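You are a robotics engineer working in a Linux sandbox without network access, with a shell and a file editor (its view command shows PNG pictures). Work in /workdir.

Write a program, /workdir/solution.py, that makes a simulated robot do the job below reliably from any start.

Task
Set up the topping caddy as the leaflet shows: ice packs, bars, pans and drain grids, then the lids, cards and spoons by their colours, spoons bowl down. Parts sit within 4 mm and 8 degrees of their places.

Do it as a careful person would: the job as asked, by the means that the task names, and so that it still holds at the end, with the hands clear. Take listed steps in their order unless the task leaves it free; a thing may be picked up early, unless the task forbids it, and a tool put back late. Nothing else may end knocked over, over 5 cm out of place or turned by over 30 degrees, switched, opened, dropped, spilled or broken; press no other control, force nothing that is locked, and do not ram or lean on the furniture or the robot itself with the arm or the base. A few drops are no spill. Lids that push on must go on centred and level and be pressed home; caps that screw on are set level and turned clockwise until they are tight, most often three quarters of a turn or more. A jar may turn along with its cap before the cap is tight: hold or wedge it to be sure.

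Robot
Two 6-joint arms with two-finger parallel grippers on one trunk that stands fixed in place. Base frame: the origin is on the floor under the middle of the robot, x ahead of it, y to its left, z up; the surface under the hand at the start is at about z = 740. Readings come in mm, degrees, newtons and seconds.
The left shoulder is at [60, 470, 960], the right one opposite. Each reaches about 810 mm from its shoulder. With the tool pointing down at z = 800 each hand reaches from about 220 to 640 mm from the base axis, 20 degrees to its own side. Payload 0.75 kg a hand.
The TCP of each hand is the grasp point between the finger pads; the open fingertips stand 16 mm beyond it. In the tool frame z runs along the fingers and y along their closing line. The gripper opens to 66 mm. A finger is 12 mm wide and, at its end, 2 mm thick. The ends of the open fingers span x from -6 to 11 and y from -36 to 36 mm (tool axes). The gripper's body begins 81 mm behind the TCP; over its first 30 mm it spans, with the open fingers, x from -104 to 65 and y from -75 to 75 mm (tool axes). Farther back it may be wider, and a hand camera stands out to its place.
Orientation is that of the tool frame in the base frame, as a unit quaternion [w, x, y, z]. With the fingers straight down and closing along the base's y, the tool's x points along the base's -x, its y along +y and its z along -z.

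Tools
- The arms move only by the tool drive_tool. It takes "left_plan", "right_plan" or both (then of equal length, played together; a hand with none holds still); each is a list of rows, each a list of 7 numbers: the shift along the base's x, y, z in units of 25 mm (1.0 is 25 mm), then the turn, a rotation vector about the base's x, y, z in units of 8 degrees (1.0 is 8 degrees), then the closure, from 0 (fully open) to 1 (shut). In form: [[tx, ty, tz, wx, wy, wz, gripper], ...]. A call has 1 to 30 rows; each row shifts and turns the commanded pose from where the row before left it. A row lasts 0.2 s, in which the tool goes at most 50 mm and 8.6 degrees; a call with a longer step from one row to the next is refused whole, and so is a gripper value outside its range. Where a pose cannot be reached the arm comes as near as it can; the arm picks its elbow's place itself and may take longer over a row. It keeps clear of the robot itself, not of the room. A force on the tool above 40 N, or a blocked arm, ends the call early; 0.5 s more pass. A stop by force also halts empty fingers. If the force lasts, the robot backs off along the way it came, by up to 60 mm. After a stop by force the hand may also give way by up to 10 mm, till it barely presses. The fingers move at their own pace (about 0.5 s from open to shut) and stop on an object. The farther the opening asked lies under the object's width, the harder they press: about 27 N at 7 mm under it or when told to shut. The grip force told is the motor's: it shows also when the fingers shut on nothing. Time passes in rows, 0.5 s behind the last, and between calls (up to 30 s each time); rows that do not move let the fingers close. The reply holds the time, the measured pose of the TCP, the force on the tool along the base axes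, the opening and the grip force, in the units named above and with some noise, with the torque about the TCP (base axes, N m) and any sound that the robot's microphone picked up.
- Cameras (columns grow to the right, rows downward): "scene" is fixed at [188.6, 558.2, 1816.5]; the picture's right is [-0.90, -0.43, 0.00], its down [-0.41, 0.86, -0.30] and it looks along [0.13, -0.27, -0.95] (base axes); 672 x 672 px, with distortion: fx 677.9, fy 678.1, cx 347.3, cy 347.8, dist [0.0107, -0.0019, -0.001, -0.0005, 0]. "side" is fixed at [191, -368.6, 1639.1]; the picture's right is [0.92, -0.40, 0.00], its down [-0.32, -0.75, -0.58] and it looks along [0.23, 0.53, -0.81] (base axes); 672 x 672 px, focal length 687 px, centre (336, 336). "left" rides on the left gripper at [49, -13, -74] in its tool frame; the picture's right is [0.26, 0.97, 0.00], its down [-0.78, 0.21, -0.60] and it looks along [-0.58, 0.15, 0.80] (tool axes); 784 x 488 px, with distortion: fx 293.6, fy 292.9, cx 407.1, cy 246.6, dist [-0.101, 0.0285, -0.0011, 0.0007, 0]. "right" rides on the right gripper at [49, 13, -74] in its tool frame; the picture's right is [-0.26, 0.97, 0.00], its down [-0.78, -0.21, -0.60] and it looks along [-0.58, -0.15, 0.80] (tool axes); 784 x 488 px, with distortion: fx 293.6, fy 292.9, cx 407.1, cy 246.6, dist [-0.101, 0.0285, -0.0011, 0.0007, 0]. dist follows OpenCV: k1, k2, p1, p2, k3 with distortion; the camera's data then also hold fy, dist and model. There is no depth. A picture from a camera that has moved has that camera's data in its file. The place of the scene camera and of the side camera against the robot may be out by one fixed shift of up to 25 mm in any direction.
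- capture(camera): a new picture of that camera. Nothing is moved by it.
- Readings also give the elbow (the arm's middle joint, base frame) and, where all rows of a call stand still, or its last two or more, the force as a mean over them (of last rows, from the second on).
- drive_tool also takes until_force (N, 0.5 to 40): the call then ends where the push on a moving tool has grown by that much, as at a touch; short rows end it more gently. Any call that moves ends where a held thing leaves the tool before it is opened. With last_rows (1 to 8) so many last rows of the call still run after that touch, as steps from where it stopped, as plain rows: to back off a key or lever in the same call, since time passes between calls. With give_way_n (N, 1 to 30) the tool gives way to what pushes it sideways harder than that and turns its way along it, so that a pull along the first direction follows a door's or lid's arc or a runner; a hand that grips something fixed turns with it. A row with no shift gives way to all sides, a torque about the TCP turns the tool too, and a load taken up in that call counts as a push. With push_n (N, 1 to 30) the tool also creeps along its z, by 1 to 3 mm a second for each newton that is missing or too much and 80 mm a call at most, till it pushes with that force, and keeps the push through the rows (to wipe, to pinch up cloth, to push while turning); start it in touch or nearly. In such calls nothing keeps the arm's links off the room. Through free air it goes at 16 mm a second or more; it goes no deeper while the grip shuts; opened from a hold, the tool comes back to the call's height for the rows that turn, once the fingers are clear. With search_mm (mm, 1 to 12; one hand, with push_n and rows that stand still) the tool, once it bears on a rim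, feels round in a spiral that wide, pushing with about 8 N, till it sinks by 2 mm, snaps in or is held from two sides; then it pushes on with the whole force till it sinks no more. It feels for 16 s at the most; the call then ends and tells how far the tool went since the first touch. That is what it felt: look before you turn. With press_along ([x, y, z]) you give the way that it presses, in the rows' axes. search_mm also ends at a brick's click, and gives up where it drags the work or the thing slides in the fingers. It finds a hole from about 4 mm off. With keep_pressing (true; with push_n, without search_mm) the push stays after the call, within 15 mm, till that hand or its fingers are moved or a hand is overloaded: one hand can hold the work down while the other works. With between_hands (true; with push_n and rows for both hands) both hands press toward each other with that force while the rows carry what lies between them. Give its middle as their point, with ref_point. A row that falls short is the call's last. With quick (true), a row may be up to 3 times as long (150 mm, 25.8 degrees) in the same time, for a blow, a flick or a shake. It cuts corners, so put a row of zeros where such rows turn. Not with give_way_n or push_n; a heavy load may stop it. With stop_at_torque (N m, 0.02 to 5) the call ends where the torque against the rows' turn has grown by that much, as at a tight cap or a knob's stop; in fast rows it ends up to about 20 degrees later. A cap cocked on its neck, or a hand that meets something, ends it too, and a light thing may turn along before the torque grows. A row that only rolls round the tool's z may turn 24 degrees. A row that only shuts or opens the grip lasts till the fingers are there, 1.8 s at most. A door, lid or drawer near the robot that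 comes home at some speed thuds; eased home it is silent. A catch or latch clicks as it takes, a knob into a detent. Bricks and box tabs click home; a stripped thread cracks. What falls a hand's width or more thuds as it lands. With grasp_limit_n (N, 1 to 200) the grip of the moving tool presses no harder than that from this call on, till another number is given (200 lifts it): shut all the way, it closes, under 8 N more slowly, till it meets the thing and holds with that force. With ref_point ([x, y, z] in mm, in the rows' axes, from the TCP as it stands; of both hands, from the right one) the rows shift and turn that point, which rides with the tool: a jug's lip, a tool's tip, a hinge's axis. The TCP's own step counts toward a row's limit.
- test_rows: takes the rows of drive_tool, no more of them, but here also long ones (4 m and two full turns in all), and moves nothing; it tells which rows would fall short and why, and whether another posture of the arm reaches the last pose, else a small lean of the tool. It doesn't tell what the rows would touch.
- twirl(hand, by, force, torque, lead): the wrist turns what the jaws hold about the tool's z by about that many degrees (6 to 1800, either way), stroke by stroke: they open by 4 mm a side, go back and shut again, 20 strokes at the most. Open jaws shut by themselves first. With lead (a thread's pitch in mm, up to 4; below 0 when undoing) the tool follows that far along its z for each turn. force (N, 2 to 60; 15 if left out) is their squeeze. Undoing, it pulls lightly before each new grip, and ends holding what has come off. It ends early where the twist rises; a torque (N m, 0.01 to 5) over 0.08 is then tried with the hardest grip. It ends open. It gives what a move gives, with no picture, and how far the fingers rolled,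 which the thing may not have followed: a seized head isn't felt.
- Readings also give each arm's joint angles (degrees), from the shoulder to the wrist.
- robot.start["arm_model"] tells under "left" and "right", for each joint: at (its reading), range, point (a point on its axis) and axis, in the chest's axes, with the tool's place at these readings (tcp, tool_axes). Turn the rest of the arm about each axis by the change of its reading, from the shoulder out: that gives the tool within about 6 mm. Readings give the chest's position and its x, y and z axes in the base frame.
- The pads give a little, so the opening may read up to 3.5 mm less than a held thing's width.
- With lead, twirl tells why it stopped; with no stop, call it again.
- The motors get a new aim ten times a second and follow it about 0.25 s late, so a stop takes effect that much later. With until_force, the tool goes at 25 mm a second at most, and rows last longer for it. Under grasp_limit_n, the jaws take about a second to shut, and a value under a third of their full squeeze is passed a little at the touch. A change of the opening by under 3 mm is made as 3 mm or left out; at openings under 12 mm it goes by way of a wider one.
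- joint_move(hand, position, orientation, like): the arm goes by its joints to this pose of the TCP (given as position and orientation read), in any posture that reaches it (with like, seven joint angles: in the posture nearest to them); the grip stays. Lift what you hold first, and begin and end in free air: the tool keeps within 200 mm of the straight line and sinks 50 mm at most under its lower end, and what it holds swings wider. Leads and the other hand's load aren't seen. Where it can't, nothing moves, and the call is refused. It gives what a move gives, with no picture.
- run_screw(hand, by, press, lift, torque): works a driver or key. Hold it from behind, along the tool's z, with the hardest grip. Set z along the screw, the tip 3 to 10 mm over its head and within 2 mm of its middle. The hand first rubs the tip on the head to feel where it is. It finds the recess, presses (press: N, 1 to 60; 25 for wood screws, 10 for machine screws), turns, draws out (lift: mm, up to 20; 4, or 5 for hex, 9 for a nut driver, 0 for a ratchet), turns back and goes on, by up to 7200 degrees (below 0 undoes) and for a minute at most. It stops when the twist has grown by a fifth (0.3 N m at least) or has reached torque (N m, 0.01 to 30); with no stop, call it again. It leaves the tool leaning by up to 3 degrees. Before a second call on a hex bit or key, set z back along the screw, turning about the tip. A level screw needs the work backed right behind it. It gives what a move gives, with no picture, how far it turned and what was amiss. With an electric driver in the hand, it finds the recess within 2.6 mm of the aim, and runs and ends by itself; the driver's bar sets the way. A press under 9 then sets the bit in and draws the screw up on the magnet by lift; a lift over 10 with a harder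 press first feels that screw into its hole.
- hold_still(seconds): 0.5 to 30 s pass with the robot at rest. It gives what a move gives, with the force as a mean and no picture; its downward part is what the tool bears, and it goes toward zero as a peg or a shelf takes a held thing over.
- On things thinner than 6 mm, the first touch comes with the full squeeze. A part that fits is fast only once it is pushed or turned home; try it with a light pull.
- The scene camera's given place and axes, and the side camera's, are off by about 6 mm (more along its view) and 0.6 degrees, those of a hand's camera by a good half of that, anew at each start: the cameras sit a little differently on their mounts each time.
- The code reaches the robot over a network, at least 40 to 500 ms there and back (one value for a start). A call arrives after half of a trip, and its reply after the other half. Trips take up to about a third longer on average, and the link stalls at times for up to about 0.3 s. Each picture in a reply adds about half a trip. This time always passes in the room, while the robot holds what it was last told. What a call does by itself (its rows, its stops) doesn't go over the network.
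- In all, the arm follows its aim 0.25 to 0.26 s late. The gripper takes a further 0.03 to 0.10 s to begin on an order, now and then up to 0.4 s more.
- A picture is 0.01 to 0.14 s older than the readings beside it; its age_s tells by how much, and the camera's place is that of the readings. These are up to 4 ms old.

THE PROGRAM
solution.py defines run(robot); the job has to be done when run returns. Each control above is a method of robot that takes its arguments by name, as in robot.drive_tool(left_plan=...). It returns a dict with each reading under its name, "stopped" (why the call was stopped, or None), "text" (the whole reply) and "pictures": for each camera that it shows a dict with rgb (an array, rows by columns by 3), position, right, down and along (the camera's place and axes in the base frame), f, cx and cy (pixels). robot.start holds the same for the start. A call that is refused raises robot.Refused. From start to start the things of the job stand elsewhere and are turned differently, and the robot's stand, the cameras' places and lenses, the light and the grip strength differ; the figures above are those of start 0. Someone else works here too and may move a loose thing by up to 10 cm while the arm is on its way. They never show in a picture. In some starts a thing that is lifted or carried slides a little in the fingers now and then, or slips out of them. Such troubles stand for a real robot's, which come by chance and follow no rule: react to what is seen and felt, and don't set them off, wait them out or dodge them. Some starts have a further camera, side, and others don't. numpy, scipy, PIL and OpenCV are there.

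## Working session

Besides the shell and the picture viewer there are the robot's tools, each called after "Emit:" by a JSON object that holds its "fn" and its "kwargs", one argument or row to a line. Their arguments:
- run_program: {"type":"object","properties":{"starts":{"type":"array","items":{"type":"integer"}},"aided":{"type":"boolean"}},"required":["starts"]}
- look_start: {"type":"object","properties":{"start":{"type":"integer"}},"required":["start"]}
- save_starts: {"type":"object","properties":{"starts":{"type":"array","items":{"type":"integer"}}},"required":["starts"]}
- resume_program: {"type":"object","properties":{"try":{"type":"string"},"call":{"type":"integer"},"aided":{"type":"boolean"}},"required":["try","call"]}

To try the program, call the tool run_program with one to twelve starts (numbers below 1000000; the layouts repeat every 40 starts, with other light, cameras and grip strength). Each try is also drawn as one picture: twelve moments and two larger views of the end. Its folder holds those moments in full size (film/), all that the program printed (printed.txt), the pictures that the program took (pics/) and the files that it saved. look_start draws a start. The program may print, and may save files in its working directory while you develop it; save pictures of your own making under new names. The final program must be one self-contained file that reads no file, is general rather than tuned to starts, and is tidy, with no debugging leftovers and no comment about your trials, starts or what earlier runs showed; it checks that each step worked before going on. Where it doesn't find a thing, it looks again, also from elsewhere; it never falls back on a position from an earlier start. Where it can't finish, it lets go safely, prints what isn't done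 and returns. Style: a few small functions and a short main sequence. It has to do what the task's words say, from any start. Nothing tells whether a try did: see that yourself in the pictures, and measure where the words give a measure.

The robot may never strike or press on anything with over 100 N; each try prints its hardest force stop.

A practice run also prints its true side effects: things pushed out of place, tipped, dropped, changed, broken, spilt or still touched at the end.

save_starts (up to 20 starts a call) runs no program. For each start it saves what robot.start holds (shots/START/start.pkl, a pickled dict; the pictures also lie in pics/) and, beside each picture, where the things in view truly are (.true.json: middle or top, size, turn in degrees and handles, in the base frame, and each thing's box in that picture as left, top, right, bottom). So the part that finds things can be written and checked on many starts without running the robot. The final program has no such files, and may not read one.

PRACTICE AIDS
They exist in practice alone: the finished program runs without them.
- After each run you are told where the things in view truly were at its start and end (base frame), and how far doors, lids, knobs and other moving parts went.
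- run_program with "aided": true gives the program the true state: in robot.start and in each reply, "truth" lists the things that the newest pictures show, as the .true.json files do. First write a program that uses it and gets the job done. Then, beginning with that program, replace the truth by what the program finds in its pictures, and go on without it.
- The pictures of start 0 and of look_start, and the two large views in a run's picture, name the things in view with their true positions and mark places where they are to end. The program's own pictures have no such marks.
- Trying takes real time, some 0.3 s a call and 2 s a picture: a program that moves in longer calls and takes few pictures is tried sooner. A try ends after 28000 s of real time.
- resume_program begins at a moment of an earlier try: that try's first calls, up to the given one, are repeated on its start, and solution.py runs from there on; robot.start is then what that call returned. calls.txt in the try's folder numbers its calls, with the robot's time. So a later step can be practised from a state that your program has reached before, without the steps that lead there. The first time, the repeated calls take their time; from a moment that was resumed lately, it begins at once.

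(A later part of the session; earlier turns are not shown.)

```bash
cd /workdir; cat src/c_vision.py src/d_arm.py
```

```text
# ---------------------------------------------------------------- pictures

CHANNELS = {"red": [0], "green": [1], "blue": [2], "yellow": [0, 1]}
RANDOM = np.random.default_rng(0)
BLOOM = 0.3    # by how many mm a thing may look larger or smaller than it is


def camera_pose(data):
    return pose(data["position"], squared_up([data["right"], data["down"], data["along"]]))


def tint(rgb, colour):
    """How strongly each pixel has a colour, whatever its brightness."""
    high = rgb[..., CHANNELS[colour]].min(-1)
    low = np.delete(rgb, CHANNELS[colour], -1).max(-1)
    return (high - low) / (high + low + 20) - (0.1 if colour == "yellow" else 0)


def slopes(image):
    return [cv2.Sobel(image, -1, *order, scale=1 / 8) for order in ((1, 0), (0, 1))]


def edge_tensor(rgb):
    """Products xx, xy and yy of the brightness slopes, relative to the local brightness."""
    light = cv2.GaussianBlur(rgb, (0, 0), 4) + 30
    x, y = (slope / light for slope in slopes(cv2.GaussianBlur(rgb, (0, 0), 0.8)))
    return np.dstack([(x * x).mean(2), (x * y).mean(2), (y * y).mean(2)])


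def sample(image, pixels, how=cv2.INTER_LINEAR):
    return cv2.remap(image, pixels.astype(np.float32), None, how, borderMode=cv2.BORDER_REPLICATE)


class View:
    """A picture, the pose of its camera and the pixels that the fingers leave clear."""

    def __init__(self, data, place, fingers=(), joints=None):
        self.data, self.place, self.joints = data, place, joints
        self.rgb = data["rgb"][..., :3].astype(np.float32)
        self.clear = np.zeros(self.rgb.shape[:2], np.uint8)
        self.clear[3:-3, 3:-3] = 1
        self.layers = {}
        if len(fingers):
            self.clear &= ~self.covered(fingers)

    def seen_from(self, place):
        """The same picture, with its camera's pose given in another frame."""
        view = object.__new__(View)
        view.__dict__.update(self.__dict__, place=place)
        return view

    def covered(self, pieces):
        """The pixels behind convex pieces that are given in the camera's axes."""
        mask = np.zeros_like(self.clear)
        for piece in pieces:
            pairs = np.array(list(itertools.combinations(piece, 2)))
            share = np.linspace(0, 1, 12)[:, None, None]
            points = (pairs[:, 0] * share + pairs[:, 1] * (1 - share)).reshape(-1, 3)
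            points = points[points[:, 2] > 3]
            hull = cv2.convexHull((points[:, :2] / points[:, 2:]).astype(np.float32))[:, 0]
            rim = np.vstack([np.linspace(a, b, 20) for a, b in zip(hull, np.roll(hull, -1, 0))])
            cv2.fillPoly(mask, [self.project(np.c_[rim, np.ones(len(rim))]).astype(np.int32)], 1)
        return cv2.dilate(mask, np.ones((9, 9), np.uint8))

    def project(self, points):
        """Pixels of points that are given in the camera's axes."""
        depth = np.maximum(points[..., 2], 1e-3)
        x, y = points[..., 0] / depth, points[..., 1] / depth
        k1, k2, p1, p2, k3 = self.data.get("dist", np.zeros(5))
        r = np.minimum(x * x + y * y, 3.5)
        scale = 1 + r * (k1 + r * (k2 + r * k3))
        u = x * scale + 2 * p1 * x * y + p2 * (r + 2 * x * x)
        v = y * scale + 2 * p2 * x * y + p1 * (r + 2 * y * y)
        u, v = self.data["f"] * u, self.data.get("fy", self.data["f"]) * v
        return np.clip(np.stack([u + self.data["cx"], v + self.data["cy"]], -1), -9000, 9000)

    def pixels(self, points):
        return self.project(carry(invert(self.place), points))

    def shows(self, pixels):
        height, width = self.clear.shape
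        spot = np.clip(np.rint(pixels), 0, (width - 1, height - 1)).astype(int)
        return self.clear[spot[..., 1], spot[..., 0]] > 0

    def layer(self, colour):
        """The slopes of a colour, or without one the edge tensor, and their noise level."""
        if colour not in self.layers:
            if colour:
                layer = np.dstack(slopes(cv2.GaussianBlur(tint(self.rgb, colour), (0, 0), 0.9)))
                self.layers[colour] = layer, 0.015
            else:
                layer = edge_tensor(self.rgb)
                noise = np.sqrt(np.median((layer[..., 0] + layer[..., 2])[self.clear > 0]))
                self.layers[colour] = layer, 1.6 * noise + 0.002
        return self.layers[colour]

    def edges_near(self, pixels, normals, reach, colour):
        """Where edges cross the normals through some pixels: their distances and weights."""
        layer, noise = self.layer(colour)
        steps = np.arange(-reach - 1, reach + 1.1, 1.0 if reach > 8 else 0.5)
        x, y = normals[:, :1], normals[:, 1:]
        track = pixels[:, None] + steps[:, None] * normals[:, None]
        aside = 1.5 * np.hstack([-y, x])[:, None]
        values = sum(sample(layer, track + k * aside, cv2.INTER_CUBIC) for k in (-1, 0, 1)) / 3
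        if colour:
            across = -(values[..., 0] * x + values[..., 1] * y)
            whole = np.hypot(values[..., 0], values[..., 1])
        else:
            across = values[..., 0] * x * x + 2 * values[..., 1] * x * y + values[..., 2] * y * y
            across, whole = np.sqrt(abs(across)), np.sqrt(abs(values[..., 0] + values[..., 2]))
        before, here, after = across[:, :-2], across[:, 1:-1], across[:, 2:]
        peak = (here > before) & (here >= after) & (here > noise) & (here > 0.9 * whole[:, 1:-1])
        weight = peak * self.shows(track[:, 1:-1]) * here / (abs(here) + 2 * noise)
        nudge = 0.5 * (before - after) / np.minimum(before - 2 * here + after, -1e-9)
        where = steps[1:-1] + np.clip(nudge, -0.5, 0.5) * (steps[1] - steps[0])
        best = np.argsort(-weight, 1)[:, :2 + int(reach // 5)]
        return np.take_along_axis(where, best, 1), np.take_along_axis(weight, best, 1)


# ---------------------------------------------------------------- fitting a shape to pictures

def hidden(points, eye, blocks, margin):
    """Whether boxes, grown by a margin, stand between points and the eye."""
    rays = (eye - points)[:, None] + 1e-9
    a = (blocks[:, 0] - margin - points[:, None]) / rays
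    b = (blocks[:, 1] + margin - points[:, None]) / rays
    enter, leave = np.minimum(a, b).max(2), np.maximum(a, b).min(2)
    return ((enter < leave) & (leave > 1e-3) & (enter < 1)).any(1)


def outline(hulls, in_camera):
    """Samples of the outline of convex pieces, running clockwise in the picture."""
    def flat(points):
        points = carry(in_camera, points)
        return points[:, :2] / np.maximum(points[:, 2:], 1)

    rims = [hull[cv2.convexHull(flat(hull).astype(np.float32), returnPoints=False)[:, 0]]
            for hull in hulls]
    samples = []
    for rim in rims:
        ends = np.roll(rim, -1, 0)
        run = np.r_[0, np.cumsum(np.linalg.norm(flat(ends) - flat(rim), axis=1))]
        spots = np.linspace(0, run[-1], int(np.clip(run[-1] * 80, 40, 160)), endpoint=False)
        side = np.searchsorted(run, spots, "right") - 1
        share = (spots - run[side]) / (run[side + 1] - run[side])
        edge = np.hstack([rim[side] + share[:, None] * (ends - rim)[side], unit(ends - rim)[side]])
        for other in (flat(other) for other in rims if other is not rim):
            along, to = np.roll(other, -1, 0) - other, flat(edge[:, :3])[:, None] - other
            edge = edge[(along[:, 0] * to[..., 1] < along[:, 1] * to[..., 0]).any(1)]
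        samples.append(edge)
    return np.vstack(samples)


def visible_edges(shape, place, view, others):
    """The points of a shape's edges that a view should show, with their pixels and normals."""
    eye = view.place[:3, 3]
    if shape.hulls:
        edges = outline(shape.hulls, invert(view.place) @ place)
    else:
        edges = shape.edges
        edges = edges[~hidden(edges[:, :3], carry(invert(place), eye), shape.blocks, -0.4)]
    points = carry(place, edges[:, :3])
    pixels = view.pixels(points)
    along = view.pixels(carry(place, edges[:, :3] + 0.1 * edges[:, 3:])) - pixels
    keep = view.shows(pixels) & (carry(invert(view.place), points)[:, 2] > 20)
    keep &= np.linalg.norm(along, axis=1) > (0 if shape.hulls else 0.03)
    for other in others:
        back = invert(other.place)
        local, local_eye = carry(back, points), carry(back, eye)
        near = np.flatnonzero(keep & hidden(local, local_eye, other.shape.bounds[None], 1))
        keep[near] = ~hidden(local[near], local_eye, other.shape.blocks, 0.5)
    along = unit(along[keep])
    return points[keep], pixels[keep], np.c_[along[:, 1], -along[:, 0]]


def edge_gains(view, points, pixels, normals, frame, body):
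    """How far edge points move along their normals as a body shifts, turns in a frame, or swells."""
    pull = np.stack([((view.pixels(points + 0.05 * axis) - pixels) * normals).sum(1) / 0.05 for axis in np.eye(3)], 1)
    bounds, local = body.shape.bounds, carry(invert(body.place), points)
    swell = (pull @ body.place[:3, :3]) * (2 * local - bounds.sum(0)) / (bounds[1] - bounds[0])
    pull = pull @ frame[:3, :3]
    return np.c_[pull, np.radians(np.cross(carry(invert(frame), points), pull)), swell.sum(1)]


@dataclass
class Fit:
    place: np.ndarray
    support: float = 0.0            # the share of the expected edges that the pictures show
    count: int = 0                  # how many edge points were expected
    certainty: np.ndarray = None    # the pose's information matrix, from the pictures alone


def snap(twists, gains, where, weight, spread, blurs):
    """Draws each of many pose guesses onto the edges near it; gives the best and its certainty."""
    pairs = (gains[:, :, None] * gains[:, None]).reshape(len(gains), -1)
    for blur in blurs:
        miss = where - (twists @ gains.T)[..., None]
        near = weight / (1 + (miss / blur) ** 2) ** 2
        total = near.sum(2) + 1e-9
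        trust = total / (total + 0.3) / (2 * max(blur, 1) ** 2)
        goal = (near * where).sum(2) / total
        certainty = (trust @ pairs).reshape(-1, len(spread), len(spread))
        twists = np.linalg.solve(certainty + np.diag(spread ** -2), ((trust * goal) @ gains)[..., None])[..., 0]
    best = np.argmax(near.max(2).sum(1) - 0.01 * len(gains) * ((twists / spread) ** 2).sum(1))
    return twists[best], certainty[best]


def fit(thing, views, guess, spread, others=(), frame=None):
    """Fits a thing to views. Its guessed pose may be off by spread, along and about a frame."""
    frame = guess if frame is None else frame
    spread, twist = np.r_[spread, BLOOM], np.zeros(7)
    result = Fit(guess)
    for share, tries in ((1.0, 120), (0.35, 40), (0.05, 1), (0.0, 1)):
        seen = [(view, *visible_edges(thing.shape, result.place, view, others)) for view in views]
        seen = [entry for entry in seen if len(entry[1])]
        if sum(len(entry[1]) for entry in seen) < 12:
            return Fit(guess)
        gains = np.vstack([edge_gains(*entry, frame, Thing(thing.shape, place=result.place)) for entry in seen])
        blur = share * np.percentile(np.linalg.norm(gains * spread, axis=1), 80)
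        reach = np.clip(np.ceil(2.5 * blur), 4, 45)
        where, weight = map(np.vstack, zip(*(view.edges_near(pixels, normals, reach, thing.colour)
                                             for view, _, pixels, normals in seen)))
        where += (gains[:, :6] @ twist[:6])[:, None]
        some = slice(None, None, 1 + len(gains) // 300 if tries > 1 else 1)
        twists = twist + share * spread * RANDOM.normal(size=(tries, 7)) * (np.arange(tries) > 0)[:, None]
        blurs = np.geomspace(np.clip(blur / 2, 1.2, 6), 1, 7)
        twist, certainty = snap(twists, gains[some], where[some], weight[some], spread, blurs)
        found = ((abs(where - (gains @ twist)[:, None]) < 1.3) & (weight > 0)).any(1)
        place = frame @ from_twist(twist[:6]) @ invert(frame) @ guess
        result = Fit(place, found.mean(), len(found), certainty[:6, :6])
    return result


# ---------------------------------------------------------------- searching the table

CELL = 2


def level_grid(area, height, step):
    (x0, x1), (y0, y1) = area
    x, y = np.meshgrid(np.arange(x0, x1, step), np.arange(y0, y1, step))
    return np.dstack([x, y, np.full(x.shape, height)])


def top_view(views, area, height, colour):
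    """What the views show on a level plane: a colour's share, or edges as doubled directions."""
    total = count = 0
    for view in views:
        points = level_grid(area, height, CELL if colour else CELL / 2)
        pixels = view.pixels(points)
        rays = view.place[:3, 3] - points
        weight = view.shows(pixels) * (rays[..., 2] / np.linalg.norm(rays, axis=2)) ** 4
        if colour:
            value = np.clip(tint(sample(view.rgb, pixels), colour) / 0.1 - 0.8, 0, 1)[..., None]
        else:
            xx, xy, yy = cv2.split(edge_tensor(sample(view.rgb, pixels)))
            strength = np.sqrt(xx + yy) + 1e-6
            crest = np.maximum(strength - cv2.GaussianBlur(strength, (0, 0), 2.5), 0)
            value = np.dstack([xx - yy, 2 * xy]) * (crest / (crest + view.layer(None)[1]) / strength ** 2)[..., None]
        total, count = total + value * weight[..., None], count + weight
    result = (total / (count[..., None] + 0.02)).astype(np.float32)
    return result if colour else result[::2, ::2]


def search(thing, views, area, ground, most):
    """The likeliest poses of a thing that lies flat in an area of the table."""
    marks, margin = thing.shape.marks, int(np.linalg.norm(thing.shape.marks[:, :2], axis=1).max() / CELL) + 2
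    wide = np.array(area) + np.array([-margin, margin]) * CELL
    levels = {z: top_view(views, wide, ground + z, thing.colour) for z in np.unique(marks[:, 2])}
    rows, columns = np.array(next(iter(levels.values())).shape[:2]) - 2 * margin
    best, best_yaw = np.full((rows, columns), -1, np.float32), np.zeros((rows, columns))
    for yaw in np.arange(0, 360 / len(thing.shape.turns), min(6, 110 / margin)):
        spots = margin + np.rint(carry(turned(z=yaw), marks[:, :3])[:, :2] / CELL).astype(int)
        score, layers = np.zeros((rows, columns), np.float32), {}
        for (column, row), mark in zip(spots, marks):
            key = mark[2], round(mark[3], 3) if thing.colour else round(np.degrees(np.arctan2(mark[4], mark[3])) % 180)
            if key not in layers:
                if thing.colour:
                    layers[key] = levels[key[0]][..., 0] * key[1]
                else:
                    double = np.radians(2 * (key[1] + yaw))
                    layer = levels[key[0]] @ -np.float32([np.cos(double), np.sin(double)])
                    layers[key] = cv2.dilate(layer, np.ones((2, 2), np.uint8)) / len(marks)
            score += layers[key][row:row + rows, column:column + columns]
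        best_yaw[score > best], best = yaw, np.maximum(best, score)
    peaks = np.argwhere((best == cv2.dilate(best, np.ones((9, 9), np.uint8))) & (best > 0.1))
    peaks = sorted(map(tuple, peaks), key=lambda peak: -best[peak])[:most]
    return [(best[row, column], pose((area[0][0] + CELL * column, area[1][0] + CELL * row, ground),
                                     (0, 0, best_yaw[row, column]))) for row, column in peaks]


# ---------------------------------------------------------------- the arms

UPPER_ARM, FOREARM, HAND, SHOULDER_BEND = 305.94, 300.0, 200.0, 11.31
LOWEST, HIGHEST = np.array([-100, -60, 22, -150, 14, -172]), np.array([100, 69, 150, 150, 122, 172])
FULL_GAP = 66.0
DOWN = turned(y=180)


class Trouble(Exception):
    """A step did not go as it should."""


def reading_pose(reply, side):
    w, *axis = reply[side + "_orientation"]
    angle = np.degrees(2 * np.arctan2(np.linalg.norm(axis), w))
    return pose(reply[side + "_position"], angle * unit(np.array(axis)))


def strain(joints):
    """How awkward postures are: endless beyond the joints' limits."""
    spare = np.minimum(joints - LOWEST, HIGHEST - joints)
    cost = 3 * np.exp(-spare / (5, 2, 5, 20, 8, 6)).sum(-1) + (joints[..., 5] / 200) ** 2
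    return np.where((spare > 0).all(-1), cost, np.inf)


def backed(tool, distance):
    return tool @ pose((0, 0, -distance))


def step_between(start, end):
    """The shift and the turn from one pose to another, in base axes."""
    return np.r_[end[:3, 3] - start[:3, 3], to_twist(end @ invert(start))[3:]]


def stepped(start, step):
    return pose(start[:3, 3] + step[:3], rotation(step[3:]) @ start[:3, :3])


def limited(step, shift, turn):
    return step / max(1, np.linalg.norm(step[:3]) / shift, np.linalg.norm(step[3:]) / turn)


@dataclass(eq=False)
class Load(Thing):
    """A thing in the fingers, placed in tool axes."""
    thing: Thing = None
    taken: np.ndarray = None    # how it was taken, or where it has slid to
    width: float = 0.0


class Arm:
    """One arm with its gripper and camera. Joints are as read; poses are the true ones."""

    def __init__(self, robot, side):
        self.robot, self.side = robot, side
        model, chest = robot.start["arm_model"][side], np.round(robot.start["chest position"])
        self.shoulder = chest + model["point"][1]
        self.error = np.zeros(6)        # true joint angles less the readings
        self.flange = pose()            # where the fingers truly sit on the wrist
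        self.lens = robot.start["pictures"][side]
        self.nominal_mount = invert(pose(chest + model["tcp"], squared_up(model["tool_axes"]))) @ camera_pose(self.lens)
        self.mount = self.nominal_mount
        self.push = np.zeros(6)         # which way each joint was last driven
        self.opening = FULL_GAP
        self.load = None
        self.read(robot.start)
        self.aim = self.command(self.joints)    # where the robot's command is believed to stand

    def read(self, reply):
        self.joints = self.inverse(reading_pose(reply, self.side))
        self.gap = reply[self.side + "_finger_gap"]

    def forward(self, joints):
        heading = rotation((0, 0, joints[0]))
        upper = heading @ rotation((0, joints[1] + SHOULDER_BEND, 0))
        fore = heading @ rotation((0, joints[1] + joints[2], 0))
        tool = fore @ rotation((0, 0, joints[3])) @ rotation((0, joints[4], 0)) @ rotation((0, 0, joints[5]))
        return pose(self.shoulder + UPPER_ARM * upper[:, 2] + FOREARM * fore[:, 2] + HAND * tool[:, 2], tool)

    def inverse(self, places):
        x, y, z = np.moveaxis(places[..., :3, 3] - HAND * places[..., :3, 2] - self.shoulder, -1, 0)
        span = np.sqrt(x * x + y * y + z * z)
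        heading, slope = np.arctan2(y, x), np.arctan2(np.hypot(x, y), z)
        upper, fore = (np.arccos(np.clip((a * a + span * span - b * b) / (2 * a * span), -1, 1))
                       for a, b in ((UPPER_ARM, FOREARM), (FOREARM, UPPER_ARM)))
        side = np.stack([-np.sin(heading), np.cos(heading), 0 * heading], -1)
        along = np.sin(slope + fore)[..., None] * np.cross(side, UP) + np.cos(slope + fore)[..., None] * UP
        rest = np.stack([np.cross(side, along), side, along], -2) @ places[..., :3, :3]
        angles = [heading, slope - upper, upper + fore, np.arctan2(rest[..., 1, 2], rest[..., 0, 2]),
                  np.arccos(np.clip(rest[..., 2, 2], -1, 1)), np.arctan2(rest[..., 2, 1], -rest[..., 2, 0])]
        return np.degrees(np.stack(angles, -1)) + (0, -SHOULDER_BEND, SHOULDER_BEND, 0, 0, 0)

    def tool(self, joints=None):
        return self.forward((self.joints if joints is None else joints) + self.error) @ self.flange

    def joints_for(self, tools):
        return self.inverse(tools @ invert(self.flange)) - self.error

    def nearest_joints(self, tool):
        """Joints for a pose; one that is too far away is drawn in toward the shoulder."""
        inward = unit((self.shoulder - tool[:3, 3]) * (1, 1, 0))
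        joints = self.joints_for(np.array([pose(inward * step) @ tool for step in np.arange(0, 120, 0.5)]))
        within = (joints[:, 2] > LOWEST[2] - 1) & (joints[:, 1] < HIGHEST[1] + 0.5)
        return np.clip(joints[np.argmax(within)], LOWEST - 1, HIGHEST + 1)

    def bearing(self, point):
        return np.degrees(np.arctan2(point[1] - self.shoulder[1], point[0] - self.shoulder[0]))

    def over(self, heading, radius, height, lean=0.0):
        """A pose that points down, placed by its bearing and distance from the shoulder."""
        return pose((*self.shoulder[:2], TABLE + height), (0, 0, heading)) @ pose((radius, 0, 0), (0, 180 - lean, 0))

    def view(self, data):
        fingers = [carry(invert(self.mount), finger)
                   for piece in FINGER_PIECES for finger in both_fingers(piece, self.gap)]
        return View(data, self.tool() @ self.mount, fingers, self.joints)

    def look(self):
        data = self.robot.capture(camera=self.side)["pictures"][self.side]
        self.joints = self.inverse(camera_pose(data) @ invert(self.nominal_mount))
        return self.view(data)

    def command(self, joints):
        """The pose to ask for, so that weight and friction leave the joints at some angles."""
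        upper, fore = np.sin(np.radians([joints[1] + SHOULDER_BEND, joints[1] + joints[2]]))
        weight = np.array([0, -0.9 * upper - 0.5 * fore, -0.55 * fore, 0, 0, 0])
        friction = np.array([0.12, 0.5 + 0.47 * upper, 0.37, 0.12, 0.12, 0.12])
        return self.forward(joints + weight + self.push * friction)

    def learn(self):
        """Corrects where the command is believed to stand, by where the arm has come to rest."""
        step = step_between(self.aim, self.command(self.joints))
        step[3:] *= np.linalg.norm(step[3:]) > 0.7
        self.aim = stepped(self.aim, limited(step / 2, 5, 1))

    def row_to(self, aim, opening):
        step = limited(step_between(self.aim, aim), 49, 8.4)
        self.aim, self.opening = stepped(self.aim, step), opening
        return [*map(float, step / (25, 25, 25, 8, 8, 8)), float(1 - opening / FULL_GAP)]

    def drive(self, aims, openings):
        """Sends the command through some poses, one row each."""
        steps = list(zip(aims, openings))
        for first in range(0, len(steps), 30):
            rows = [self.row_to(*step) for step in steps[first:first + 30]]
            reply = self.robot.drive_tool(**{self.side + "_plan": rows})
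            self.read(reply)
            if reply["stopped"] or "out of reach" in reply["text"]:
                self.push *= not reply["stopped"]
                asked, self.aim = self.aim, self.command(self.joints)
                if self.load and "left the tool" in reply["text"]:
                    raise Trouble(f"the {self.lose()} slipped out of the {self.side} hand")
                if reply["stopped"] or np.linalg.norm((self.aim - asked)[:3, 3]) > 12:
                    raise Trouble(f"the {self.side} arm did not get through: {reply['stopped'] or 'out of reach'}")

    def lose(self):
        """Gives up the load for lost below the hand."""
        thing, middle = self.load.thing, carry(self.tool() @ self.load.place, self.load.shape.bounds.mean(0))
        thing.near, self.load = np.r_[middle[:2], TRAY_FLOOR], None
        return thing

    def grip(self, opening):
        self.drive([self.aim] * 3, [opening] * 3)

    def paced(self, path, speed):
        """Joint angles along a path, some mm apart and closer at both ends."""
        path = np.vstack([self.joints, path])
        tools = [self.forward(joints) for joints in path]
        steps = np.array([offset(a, b) for a, b in zip(tools, tools[1:])]).reshape(-1, 2, 3)
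        run = np.r_[0, np.cumsum((np.linalg.norm(steps, axis=2) / (speed, 7.5)).max(1) + 1e-6)]
        pace = np.r_[0.3, 0.7, np.ones(int(run[-1])), 0.7, 0.3]
        return np.stack([np.interp(np.cumsum(pace) / pace.sum() * run[-1], run, column) for column in path.T], 1)

    def play(self, rows, first=None, then=None):
        """Moves through joint angles, one row each, with the fingers set first or afterwards."""
        aims, last = [self.aim] * (2 if first else 0), self.joints
        for joints in rows:
            moved = abs(joints - last) > 0.1
            self.push, last = np.where(moved, np.sign(joints - last), self.push), np.where(moved, joints, last)
            aims.append(self.command(joints))
        self.drive(aims + aims[-1:] * 3, [first or self.opening] * (len(aims) + 1) + [then or first or self.opening] * 2)

    def follow(self, path, speed=35, **fingers):
        """Moves along joint angles through free air."""
        self.play(self.paced(path, speed), **fingers)
        self.learn()
        if np.linalg.norm(offset(self.tool(), self.tool(path[-1]))[:3]) > 18:
            raise Trouble(f"the {self.side} arm is held up")

    def line_to(self, tool, start=None):
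        """Joints along the straight way to a pose."""
        start = self.tool() if start is None else start
        way = offset(start, tool)
        shares = np.linspace(0, 1, 2 + int(np.linalg.norm(way[:3]) / 8))[1:]
        return np.array([self.nearest_joints(start @ from_twist(share * way)) for share in shares])

    def slide(self, tool, speed=18, **fingers):
        self.follow(self.line_to(tool), speed, **fingers)

    def creep(self, tool, speed=7):
        """Moves slowly and straight, where the hand may touch something."""
        self.play(self.paced(self.line_to(tool), speed))

    def miss(self, tool, point):
        """The way from a point that rides on the tool to where a pose puts it."""
        return carry(tool, point) - carry(self.tool(), point)

    def go_on(self, tool, step, point, gain=0.4, wiggle=0.0):
        """Steps on from about a pose, making up for part of the miss at a point.

        The wrist may wiggle the fingers in circles of some mm on the way: it has the least friction.
        """
        before, onward = self.command(self.joints), self.nearest_joints(pose(step) @ tool) - self.joints
        self.push = np.where(abs(onward) > 0.35, np.sign(onward), self.push)
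        wrist = backed(stepped(self.aim, step_between(before, self.command(self.joints))), HAND)
        step, aims = step + gain * self.miss(tool, point), []
        for share in np.linspace(0, 1, 29 if wiggle else 2 + int(np.linalg.norm(step) / 5))[1:]:
            sway = np.degrees(wiggle / HAND) * np.sin(np.pi * share ** 1.4) ** 0.6 * np.exp(22j * share)
            sunk = pose(step * share ** (0.55 if wiggle else 1))
            aims.append(backed(sunk @ wrist @ turned(sway.real, sway.imag), -HAND))
        self.drive(aims + aims[-1:] * 2, [self.opening] * (len(aims) + 2))

    def settle(self, tool, point, way, **fingers):
        """Runs up to a pose. Each joint comes in as it will go on, so its friction stays the same."""
        goal = self.nearest_joints(tool)
        onward = goal - self.nearest_joints(pose(-12 * way) @ tool)
        onward = np.copysign(np.maximum(abs(onward), (0.5, 0.9, 0.9, 0, 0, 0)), onward)
        run_up = (backed(self.tool(goal - onward), HAND) - backed(self.tool(goal), HAND))[:3, 3]
        far, near, nearer = (pose(share * run_up) @ tool for share in (1.4, 0.7, 0.3))
        rows = self.paced(self.line_to(far), 18)
        self.play(np.vstack([rows, np.linspace(rows[-1], self.nearest_joints(near), 4)]), **fingers)
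        self.go_on(near, -0.4 * run_up, point, 0.85)
        self.go_on(nearer, -0.3 * run_up, point, 0.5)


# ---------------------------------------------------------------- calibration

LIKELY_ERRORS = np.array([1.5, 0.6, 0.6, 4, 2, 4, 0.8, 0.8, 0.8, 0.3, 0.3, 0.3])


def find_mount(arm):
    """Finds where the hand's camera sits from how it sees the fingers."""
    view = View(arm.look().data, arm.nominal_mount)
    found = fit(Thing(fingers_shape(arm.gap)), [view], pose(), (3, 3, 3, 0.4, 0.4, 0.4), frame=view.place)
    if found.support > 0.55:
        arm.mount = invert(found.place) @ arm.nominal_mount
    return found.support > 0.55


@dataclass
class Sighting:
    """Where a camera saw a thing that stands level at a known height."""
    arm: Arm
    view: View
    thing: Thing
    height: float
    found: Fit

    def __post_init__(self):
        self.in_tool = self.arm.mount @ invert(self.view.place) @ self.found.place
        spread = 3 * np.linalg.inv(self.found.certainty + 1e-3 * np.eye(6)) + np.diag([0.2, 0.2, 0.3, 0.05, 0.05, 0.04]) ** 2
        self.weight = np.linalg.cholesky(np.linalg.inv(spread)).T

    def misfit(self):
        return self.weight @ offset(self.arm.tool(self.view.joints) @ self.in_tool, self.thing.place)


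def solve_errors(arms, sightings):
    """Sets the arms' joint errors and the things' places so that all sightings agree."""
    heights = {sighting.thing: sighting.height for sighting in sightings}

    def misfit(values):
        for arm, own in zip(arms, values[:24].reshape(2, 12) * LIKELY_ERRORS):
            arm.error, arm.flange = own[:6], from_twist(own[6:])
        for (thing, height), (x, y, yaw) in zip(heights.items(), values[24:].reshape(-1, 3)):
            thing.place = pose((x, y, height), (0, 0, yaw))
        return np.concatenate([values[:24], *(sighting.misfit() for sighting in sightings)])

    values = np.concatenate([*(np.r_[arm.error, to_twist(arm.flange)] / LIKELY_ERRORS for arm in arms),
                             *([*thing.place[:2, 3], yaw_of(thing.place)] for thing in heights)])
    for caution in (0, 0.2, 0.4, 0.4):
        now = misfit(values)
        gains = np.stack([misfit(values + 0.01 * step) - now for step in np.eye(len(values))], 1) / 0.01
        trust = 1 / np.sqrt(1 + (caution * now) ** 2)
        values -= np.linalg.lstsq(gains * trust[:, None], now * trust, rcond=None)[0]
    misfit(values)
```

```bash
cd /workdir; cat src/e_table.py src/f_plan.py
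```

```text
# ---------------------------------------------------------------- what stands on the table

MAP_CORNER, MAP_SIZE = np.array([0, -800]), (1700, 1000)
STAND_FRONT, STAND_TOP = 195, 835    # the robot's own stand
PAD = pose((2.6, 0, 11))    # the middle of the pads, in tool axes


def outline_points(vertices, step):
    """Points along all the lines between some vertices."""
    lines = [line(a, b, step)[:, :3] for a, b in itertools.combinations(vertices, 2)]
    return np.vstack([vertices, *lines])


FINGER_POINTS = np.vstack([outline_points(FINGER_PIECES[0], 12), *FINGER_PIECES[1:]])
BODY_POINTS = np.array([(x, y, -81) for x in np.linspace(-104, 65, 9) for y in np.linspace(-75, 75, 9)
                        if abs(x) < 45 or abs(y) < 40]
                       + [(x, y, z) for x in (35, 65) for y in (-30, 0, 30) for z in (-66, -111)]
                       + [(-104, y, -150) for y in (-40, 0, 40)]
                       + [(x, y, -HAND) for x in (-30, 30) for y in (-30, 30)])


def hand_points(gap, load=None):
    """Points on a gripper and on what it holds, in tool axes."""
    points = [*both_fingers(FINGER_POINTS, gap), BODY_POINTS]
    if load:
        points.append(carry(load.place, outline_points(corners(load.shape.bounds), 15)))
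    return np.vstack(points)


def heights_at(relief, points):
    cells = np.clip(np.rint(points[..., :2] - MAP_CORNER), 0, (MAP_SIZE[1] - 1, MAP_SIZE[0] - 1)).astype(int)
    return relief[cells[..., 1], cells[..., 0]]


def clearance(relief, tools, points):
    """How far above the relief points stay that ride on a tool, or on each of many."""
    points = points @ np.swapaxes(tools[..., :3, :3], -1, -2) + tools[..., None, :3, 3]
    return (points[..., 2] - heights_at(relief, points)).min(-1)


def levelled(place, height):
    return pose((*place[:2, 3], height), (0, 0, yaw_of(place)))


def overlap(a, b):
    """The share of the smaller thing's footprint that lies on the other's."""
    def footprint(thing):
        return cv2.convexHull(carry(thing.place, corners(thing.shape.bounds))[:, :2].astype(np.float32))
    a, b = footprint(a), footprint(b)
    return cv2.intersectConvexConvex(a, b)[0] / min(cv2.contourArea(a), cv2.contourArea(b))


class Table:
    """The things whose places are known."""

    def __init__(self):
        self.caddy = Thing(CADDY)
        self.things = [self.caddy]

    def placed(self, but=None):
        return [thing for thing in self.things if thing.place is not None and thing is not but]

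    def of_kind(self, shape, colour=None):
        return [thing for thing in self.things if thing.shape is shape and thing.colour == colour]

    def in_caddy(self, thing):
        middle = carry(invert(self.caddy.place) @ thing.place, thing.shape.bounds.mean(0))
        return thing.shape is not TRAY and (abs(middle - CADDY.bounds.mean(0))[:2] < (122, 101)).all()

    def move_caddy(self, place):
        """Takes a new pose for the caddy and all that is in it."""
        change = place @ invert(self.caddy.place)
        for thing in [thing for thing in self.placed() if self.in_caddy(thing)]:
            thing.place = change @ thing.place

    def extent(self):
        """The part of the table that the trays and the caddy span: rows x and y."""
        points = np.vstack([carry(thing.place, corners(thing.shape.bounds))
                            for thing in self.placed() if thing.shape in (TRAY, CADDY)])
        return np.array([points.min(0), points.max(0)]).T[:2]

    def relief(self, margin=0, but=None):
        """The height of the highest thing within a margin of each square mm."""
        relief = np.full(MAP_SIZE, TABLE, np.float32)
        blocks = [carry(thing.place, corners(block)) for thing in self.placed(but) for block in thing.shape.blocks]
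        for block in sorted(blocks, key=lambda block: block[:, 2].max()):
            hull = cv2.convexHull(np.rint(16 * (block[:, :2] - MAP_CORNER)).astype(np.int32))
            cv2.fillConvexPoly(relief, hull, float(block[:, 2].max()), shift=4)
        if self.of_kind(TRAY):    # the leaflet leans back behind the trays
            beyond = MAP_CORNER[0] + np.arange(MAP_SIZE[1]) - self.extent()[0, 1] - 25
            np.maximum(relief, TABLE + 2.5 * beyond.astype(np.float32), out=relief)
        else:
            np.maximum(relief, TABLE + 90, out=relief)
        relief[:, :STAND_FRONT - MAP_CORNER[0]] = STAND_TOP
        return cv2.dilate(relief, np.ones((2 * margin + 1,) * 2, np.uint8)) if margin else relief


def route(table, arm, goal):
    """Joints that lead up, across and down to a posture, clear of all that is known."""
    relief, points = np.maximum(table.relief(15), TABLE + 40), hand_points(max(arm.gap, arm.opening), arm.load)
    start, end = arm.tool(), arm.tool(goal)
    for level in min(start[2, 3], end[2, 3]) + np.arange(0, 300, 15):
        up, down = (arm.line_to(raised(tool, max(level - tool[2, 3], 0)), tool) for tool in (start, end))
        across = np.linspace(up[-1], down[-1], 3 + int(abs(up[-1] - down[-1]).max() / 3))
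        if min(clearance(relief, arm.tool(joints), points) for joints in across) > 20:
            break
    return np.vstack([up, across, down[::-1], goal])


def travel(table, arm, goal, **options):
    arm.follow(route(table, arm, goal), **options)


def park(table, arm):
    goal = arm.joints_for(arm.over(np.sign(arm.shoulder[1]) * 10, 280, 240))
    if abs(goal - arm.joints).max() > 8:
        travel(table, arm, goal)


ATTITUDES = np.array([turned(roll, -lean) @ turned(z=spin) @ DOWN for lean in range(-30, 61, 10)
                      for roll in range(-45, 46, 15) for spin in range(-180, 180, 20)])


def viewpoints(table, arm, target, distance, like):
    """Postures that look at a point, each from another side, and their costs.

    The cheapest come first: those at about a distance, with the tool turned like a given pose.
    """
    sight = arm.mount[:3, :3] @ unit(np.array([0, -0.35, 1]))
    extra = np.repeat([0, 30, 60, 100, 150, 220], len(ATTITUDES))
    tools = np.tile(turned(z=arm.bearing(target)) @ ATTITUDES, (6, 1, 1))
    aimed = arm.mount[:3, 3] + (distance + extra)[:, None] * sight
    tools[:, :3, 3] = target - np.einsum("nij,nj->ni", tools[:, :3, :3], aimed)
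    joints = arm.joints_for(tools)
    turn = np.degrees(np.arccos(np.clip((tools[:, :3, :3] * like[:3, :3]).sum((1, 2)) / 2 - 0.5, -1, 1)))
    costs = strain(joints) + extra / 40 + turn / 40
    order = np.argsort(costs)[:min(np.isfinite(costs).sum(), 1500)]
    order = order[clearance(table.relief(15), tools[order], hand_points(FULL_GAP, arm.load)[::2]) > 22]
    if not len(order):
        raise Trouble(f"the {arm.side} hand cannot look at {target.round()}")
    sides = np.rint((tools[order, :3, :3] @ sight)[:, :2] / 0.25)
    order = order[np.sort(np.unique(sides, axis=0, return_index=True)[1])]
    return joints[order], costs[order]


def look_from(table, arm, joints):
    travel(table, arm, joints, first=None if arm.load else FULL_GAP)
    return arm.look()


def look_toward(table, arm, target, distance, lean, roll, spin):
    """Takes a picture of a point, with the tool turned about as asked."""
    like = turned(z=arm.bearing(target)) @ turned(roll, -lean) @ turned(z=spin) @ DOWN
    return look_from(table, arm, viewpoints(table, arm, target, distance, like)[0][0])


# ---------------------------------------------------------------- grasps and places

@dataclass(eq=False)
class Grasp:
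    held: np.ndarray            # the tool in the thing's axes once the jaws have squared it up
    width: float
    cost: float = 0.0
    tools: np.ndarray = None    # the tool, more or less askew, as the fingers shut
    skews: np.ndarray = None    # what each of these costs

    @property
    def opening(self):
        return min(self.width + 11, FULL_GAP)


def grasps(pinches, width, shifts=(0,), most_lean=40, rolls=(0,), twists=(0,)):
    """Ways to pinch a thing. A pinch has z along the fingers and y along their closing line.

    Shifts go toward the camera's side, so that it sees the thing's end; the first is the best.
    """
    skews = list(itertools.product(rolls, twists))
    turns = np.array([turned(z=twist) @ turned(x=roll) for roll, twist in skews])
    found, costs = [], (np.array(skews) ** 2).sum(1) / 50
    for pinch, flip, shift, lean in itertools.product(pinches, (0, 180), shifts, range(-most_lean, most_lean + 1, 5)):
        middle, tip = pinch @ turned(z=flip) @ pose((shift, 0, 0)), turned(y=lean) @ invert(PAD)
        cost = (lean / 25) ** 2 + abs(shift - shifts[0]) / 15
        found.append(Grasp(middle @ tip, width, cost, middle @ turns @ tip, costs))
    return found


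def across_x(*point):
    return pose(point, (0, 0, 90)) @ DOWN


def across_y(*point):
    return pose(point) @ DOWN


SOME = (0, -6, 6, -12, 12)
GRASPS = {
    ICE: grasps([across_x(0, 0, 12)], 50, (6, -12, 22, -30, 34), 45, SOME, (0, -10, 10, -20, 20)),
    BAR: grasps([across_x(0, 0, 8.5)], 12, (18, 5, 30, 42, 54), 40),
    PAN: grasps([across_y(0, side * 56.15, 47.3) for side in (-1, 1)], 2.7, (0,), 30, SOME),
    GRID: grasps([across_y(0, 0, 19)], 5, (0,), 35, SOME, (0, -10, 10)),
    LID: grasps([across_x(0, 0, 21)], 12, (11, 0, -11), 50, SOME),
    CARD: grasps([across_y(0, 0, 30)], 3, (0, -15, 15), 55, (*SOME, -18, 18)),
    SPOON: grasps([across_x(0, -5, 6.5)], 12, (0,), 35)}
SPOON_END = pose((0, 50, 5), (90, 0, 0))
END_GRASPS = grasps([SPOON_END], 5, most_lean=65) + grasps([SPOON_END @ turned(z=90)], 12, most_lean=65)


@dataclass(eq=False)
class Goal:
    """Where a thing is let go of. It gets there down a way of some depth."""
    place: np.ndarray
    depth: float = 5.0
    way: np.ndarray = field(default_factory=UP.copy)
    cost: float = 0.0


@dataclass(eq=False)
class Slot:
    """A place in the caddy, and the thing that has been chosen for it."""
    shape: Shape
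    lane: float
    seat: np.ndarray
    depth: float
    colour: str = None
    pan: "Slot" = None      # the slot of the pan that it goes in or on
    thing: Thing = None

    def place(self, table):
        return table.caddy.place @ pose((self.lane, 0, 0)) @ self.seat

    def error(self, table):
        """How far the middle of the thing is from its place, and how it is turned."""
        middle, place = pose(self.shape.bounds.mean(0)), self.place(table)
        return min((offset(place @ middle, self.thing.place @ turned(z=turn) @ middle) for turn in self.shape.turns),
                   key=lambda error: abs(error[5]))

    def goals(self, table):
        """The ways in. A card keeps its words to the front, and may go in leaning."""
        place = self.place(table)
        if self.pan and self.pan.thing and self.pan.thing.place is not None:
            place = place @ from_twist(self.pan.error(table) * (1, 1, 0, 0, 0, 1) * (1 if self.shape is LID else 0.6))
        if self.shape is not CARD:
            return [Goal(place @ turned(z=turn), self.depth) for turn in self.shape.turns]
        leaning = [(place @ pose((0, 0, 8 + high / 2), (lean, 0, 0)) @ pose((0, 0, high / 2 - 8)), high, lean)
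                   for lean, high in ((0, 0), (6, 0), (-6, 0), (12, 8), (-12, 8), (17, 10), (-17, 10))]
        return [Goal(goal, self.depth - high, goal[:3, 2], abs(lean) / 4) for goal, high, lean in leaning]


def all_slots():
    """The leaflet's steps, in their order."""
    upright = pose((0, 74.1, 74.5), (90, 0, 0)) @ pose((0, 0, -4.5))
    pans = [Slot(PAN, lane, pose((0, 0, 34)), 36) for lane in LANES.values()]
    return [[Slot(ICE, lane, pose((0, 0, 12)), 58, "blue") for lane in (-50, 50)],
            [Slot(BAR, lane, pose((0, 0, 58)), 12) for lane in (-38, 38)],
            pans,
            [Slot(GRID, pan.lane, pose((0, 0, 37)), 36, None, pan) for pan in pans],
            [Slot(LID, pan.lane, pose((0, 0, 76)), 8, colour, pan) for colour, pan in zip(LANES, pans)],
            [Slot(CARD, lane, pose((0, -96.1, 12)), 14, colour) for colour, lane in LANES.items()],
            [Slot(SPOON, lane, upright, 58, colour) for colour, lane in LANES.items()]]


def resting_places(table, thing):
    """Poses where a thing would lie level and firm, clear of all that stands higher."""
    relief, half = table.relief(but=thing), thing.shape.bounds[1, :2]
    highest, firm = cv2.dilate(relief, np.ones((9, 9), np.uint8)), cv2.erode(relief, np.ones((4, 4), np.uint8))
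    floor = level_grid(np.c_[-half, half + 1], 0, 3).reshape(-1, 3)
    angles = np.radians(np.arange(0, 360, 45))
    sides = (floor[:, :2] / half) @ [np.cos(angles), np.sin(angles)] > 0.45
    middles, area, places = level_grid(table.extent(), 0, 10).reshape(-1, 3), table.extent(), []
    for yaw in range(0, 180, 15):
        points = middles[:, None] + carry(turned(z=yaw), floor)
        top = heights_at(highest, points).max(1)
        rests = ((heights_at(firm, points) > top[:, None] - 1.2) @ sides).all(1) & (points[..., 0] > area[0, 0]).all(1)
        places += [pose((x, y, z), (0, 0, yaw + turn)) for (x, y, _), z in zip(middles[rests], top[rests])
                   for turn in (0, 180) if z < TABLE + 90 and (x < area[0, 1] - 60)]
    return np.array(places).reshape(-1, 4, 4)


# ---------------------------------------------------------------- planning

@dataclass(eq=False)
class Offer:
    """An arm with a grasp, what it costs so far, and where it is to be used."""
    cost: float
    arm: Arm = None
    grasp: Grasp = None
    tool: np.ndarray = None     # the tool in the thing's axes as the fingers shut
    goal: Goal = None


def cheapest(offers):
    return min(offers, key=lambda offer: offer.cost, default=Offer(np.inf))


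def possible(offers):
    return sorted((offer for offer in offers if np.isfinite(offer.cost)), key=lambda offer: offer.cost)


def tool_costs(relief, arm, tools, opening, lift):
    """What tool poses cost an arm that must also rise by lift and back away from them."""
    costs = strain(arm.joints_for(np.array([tools, raised(tools, lift), backed(tools, 55)]))).max(0)
    reached = np.isfinite(costs)
    room = clearance(relief, tools[reached], hand_points(opening))
    costs[reached] += np.where(room < 0.5, np.inf, 2 / (abs(room) + 0.5))
    return costs


def ways_to_take(table, arms, thing):
    relief, offers = table.relief(), []
    for arm, grasp in itertools.product(arms, GRASPS[thing.shape]):
        costs = tool_costs(relief, arm, thing.place @ grasp.tools, grasp.opening, 20) + grasp.skews
        whim = RANDOM.uniform(0, thing.setbacks)
        offers.append(Offer(costs.min() + grasp.cost + whim, arm, grasp, grasp.tools[costs.argmin()]))
    return possible(offers)


def ways_to_seat(table, slot, offers):
    goals, thing, seated = slot.goals(table), slot.thing, []
    before, thing.place = thing.place, slot.place(table)
    relief, thing.place = table.relief(but=thing if thing.shape is CARD else None), before
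    for offer in offers:
        tools = np.array([goal.place @ offer.grasp.held for goal in goals])
        costs = tool_costs(relief, offer.arm, tools, offer.grasp.opening, slot.depth + 10)
        costs += [goal.cost for goal in goals]
        seated.append(replace(offer, cost=offer.cost + costs.min(), goal=goals[costs.argmin()]))
    return possible(seated)


def relay(table, thing, givers, takers):
    """The best way to put a thing down where a hand that can seat it may take it."""
    places, relief = resting_places(table, thing), table.relief(but=thing)
    near = [np.min([np.linalg.norm(places[:, :2, 3] - offer.arm.shoulder[:2], axis=1) for offer in offers], 0)
            for offers in (givers, takers)]
    places = places[np.maximum(*near) < 720]
    places = places[RANDOM.permutation(len(places))[:500]]
    if not len(places):
        return Offer(np.inf)
    give, take = (np.array([offer.cost + tool_costs(relief, offer.arm, places @ offer.grasp.held, offer.grasp.opening, 20)
                            for offer in offers]) for offers in (givers, takers))
    costs = give.min(0) + take.min(0) + 0.7 * (places[:, 2, 3] > TRAY_FLOOR + 2)
    best = costs.argmin()
    return replace(givers[give[:, best].argmin()], cost=costs[best], goal=Goal(places[best]))


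def hands_apart(first, second):
    """How near two grippers come to each other on one thing."""
    a, b = (carry(grasp.held, hand_points(grasp.opening + 10))[::2] for grasp in (first, second))
    return np.sqrt(((a[:, None] - b) ** 2).sum(2).min())


@functools.cache
def meeting_places():
    turns = np.array([turned(z=yaw) @ turned(y=tilt) @ turned(z=spin) @ turned(x=90)
                      for yaw in range(0, 360, 20) for tilt in (10, 30, 50, 70, 90) for spin in range(0, 360, 20)])
    return np.vstack([pose((x, y, TABLE + z)) @ turns for x in (330, 400, 470) for y in (-90, 0) for z in (110, 150, 200)])


def meeting(table, giver, taker):
    """Where one hand can hold out a thing for the other."""
    if giver.arm is taker.arm or hands_apart(giver.grasp, taker.grasp) < 25:
        return Offer(np.inf)
    relief, places = table.relief(15), meeting_places()
    costs = giver.cost + taker.cost + (places[:, 2, 3] - TABLE) / 100
    for offer in (giver, taker):
        reached = np.isfinite(costs)
        tools = places[reached] @ offer.grasp.held
        points = hand_points(30, Thing(SPOON, place=invert(offer.grasp.held)))[::3]
        costs[reached] += strain(offer.arm.joints_for(np.array([tools, backed(tools, 90)]))).max(0)
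        reached = np.isfinite(costs)
        costs[reached] += np.where(clearance(relief, places[reached] @ offer.grasp.held, points) > 25, 0, np.inf)
    return replace(giver, cost=costs.min(), goal=Goal(places[costs.argmin()]))


def plan(table, arms, slot, givers):
    """How a thing goes on toward its slot: the way it goes, the offer, and who takes it over."""
    direct = cheapest(ways_to_seat(table, slot, givers) if slot.shape is not SPOON or slot.thing.place is None else [])
    if direct.cost < 6 or not givers or slot.shape is CARD:
        return "seat", direct, None
    options = END_GRASPS if slot.shape is SPOON else GRASPS[slot.shape]
    takers = ways_to_seat(table, slot, [Offer(grasp.cost, arm, grasp, grasp.held) for arm in arms for grasp in options])
    if slot.shape is SPOON:
        pairs = itertools.product(givers[:4], [taker for taker in takers if taker.arm is not givers[0].arm][:4])
        offer, taker = min(((meeting(table, *pair), pair[1]) for pair in pairs),
                           key=lambda pair: pair[0].cost, default=(Offer(np.inf), None))
        return ("seat", direct, None) if direct.cost < offer.cost + 3 else ("hand over", offer, taker)
    offer = relay(table, slot.thing, givers, takers) if takers else Offer(np.inf)
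    return ("seat", direct, None) if direct.cost < offer.cost + 3 else ("put down", offer, None)
```

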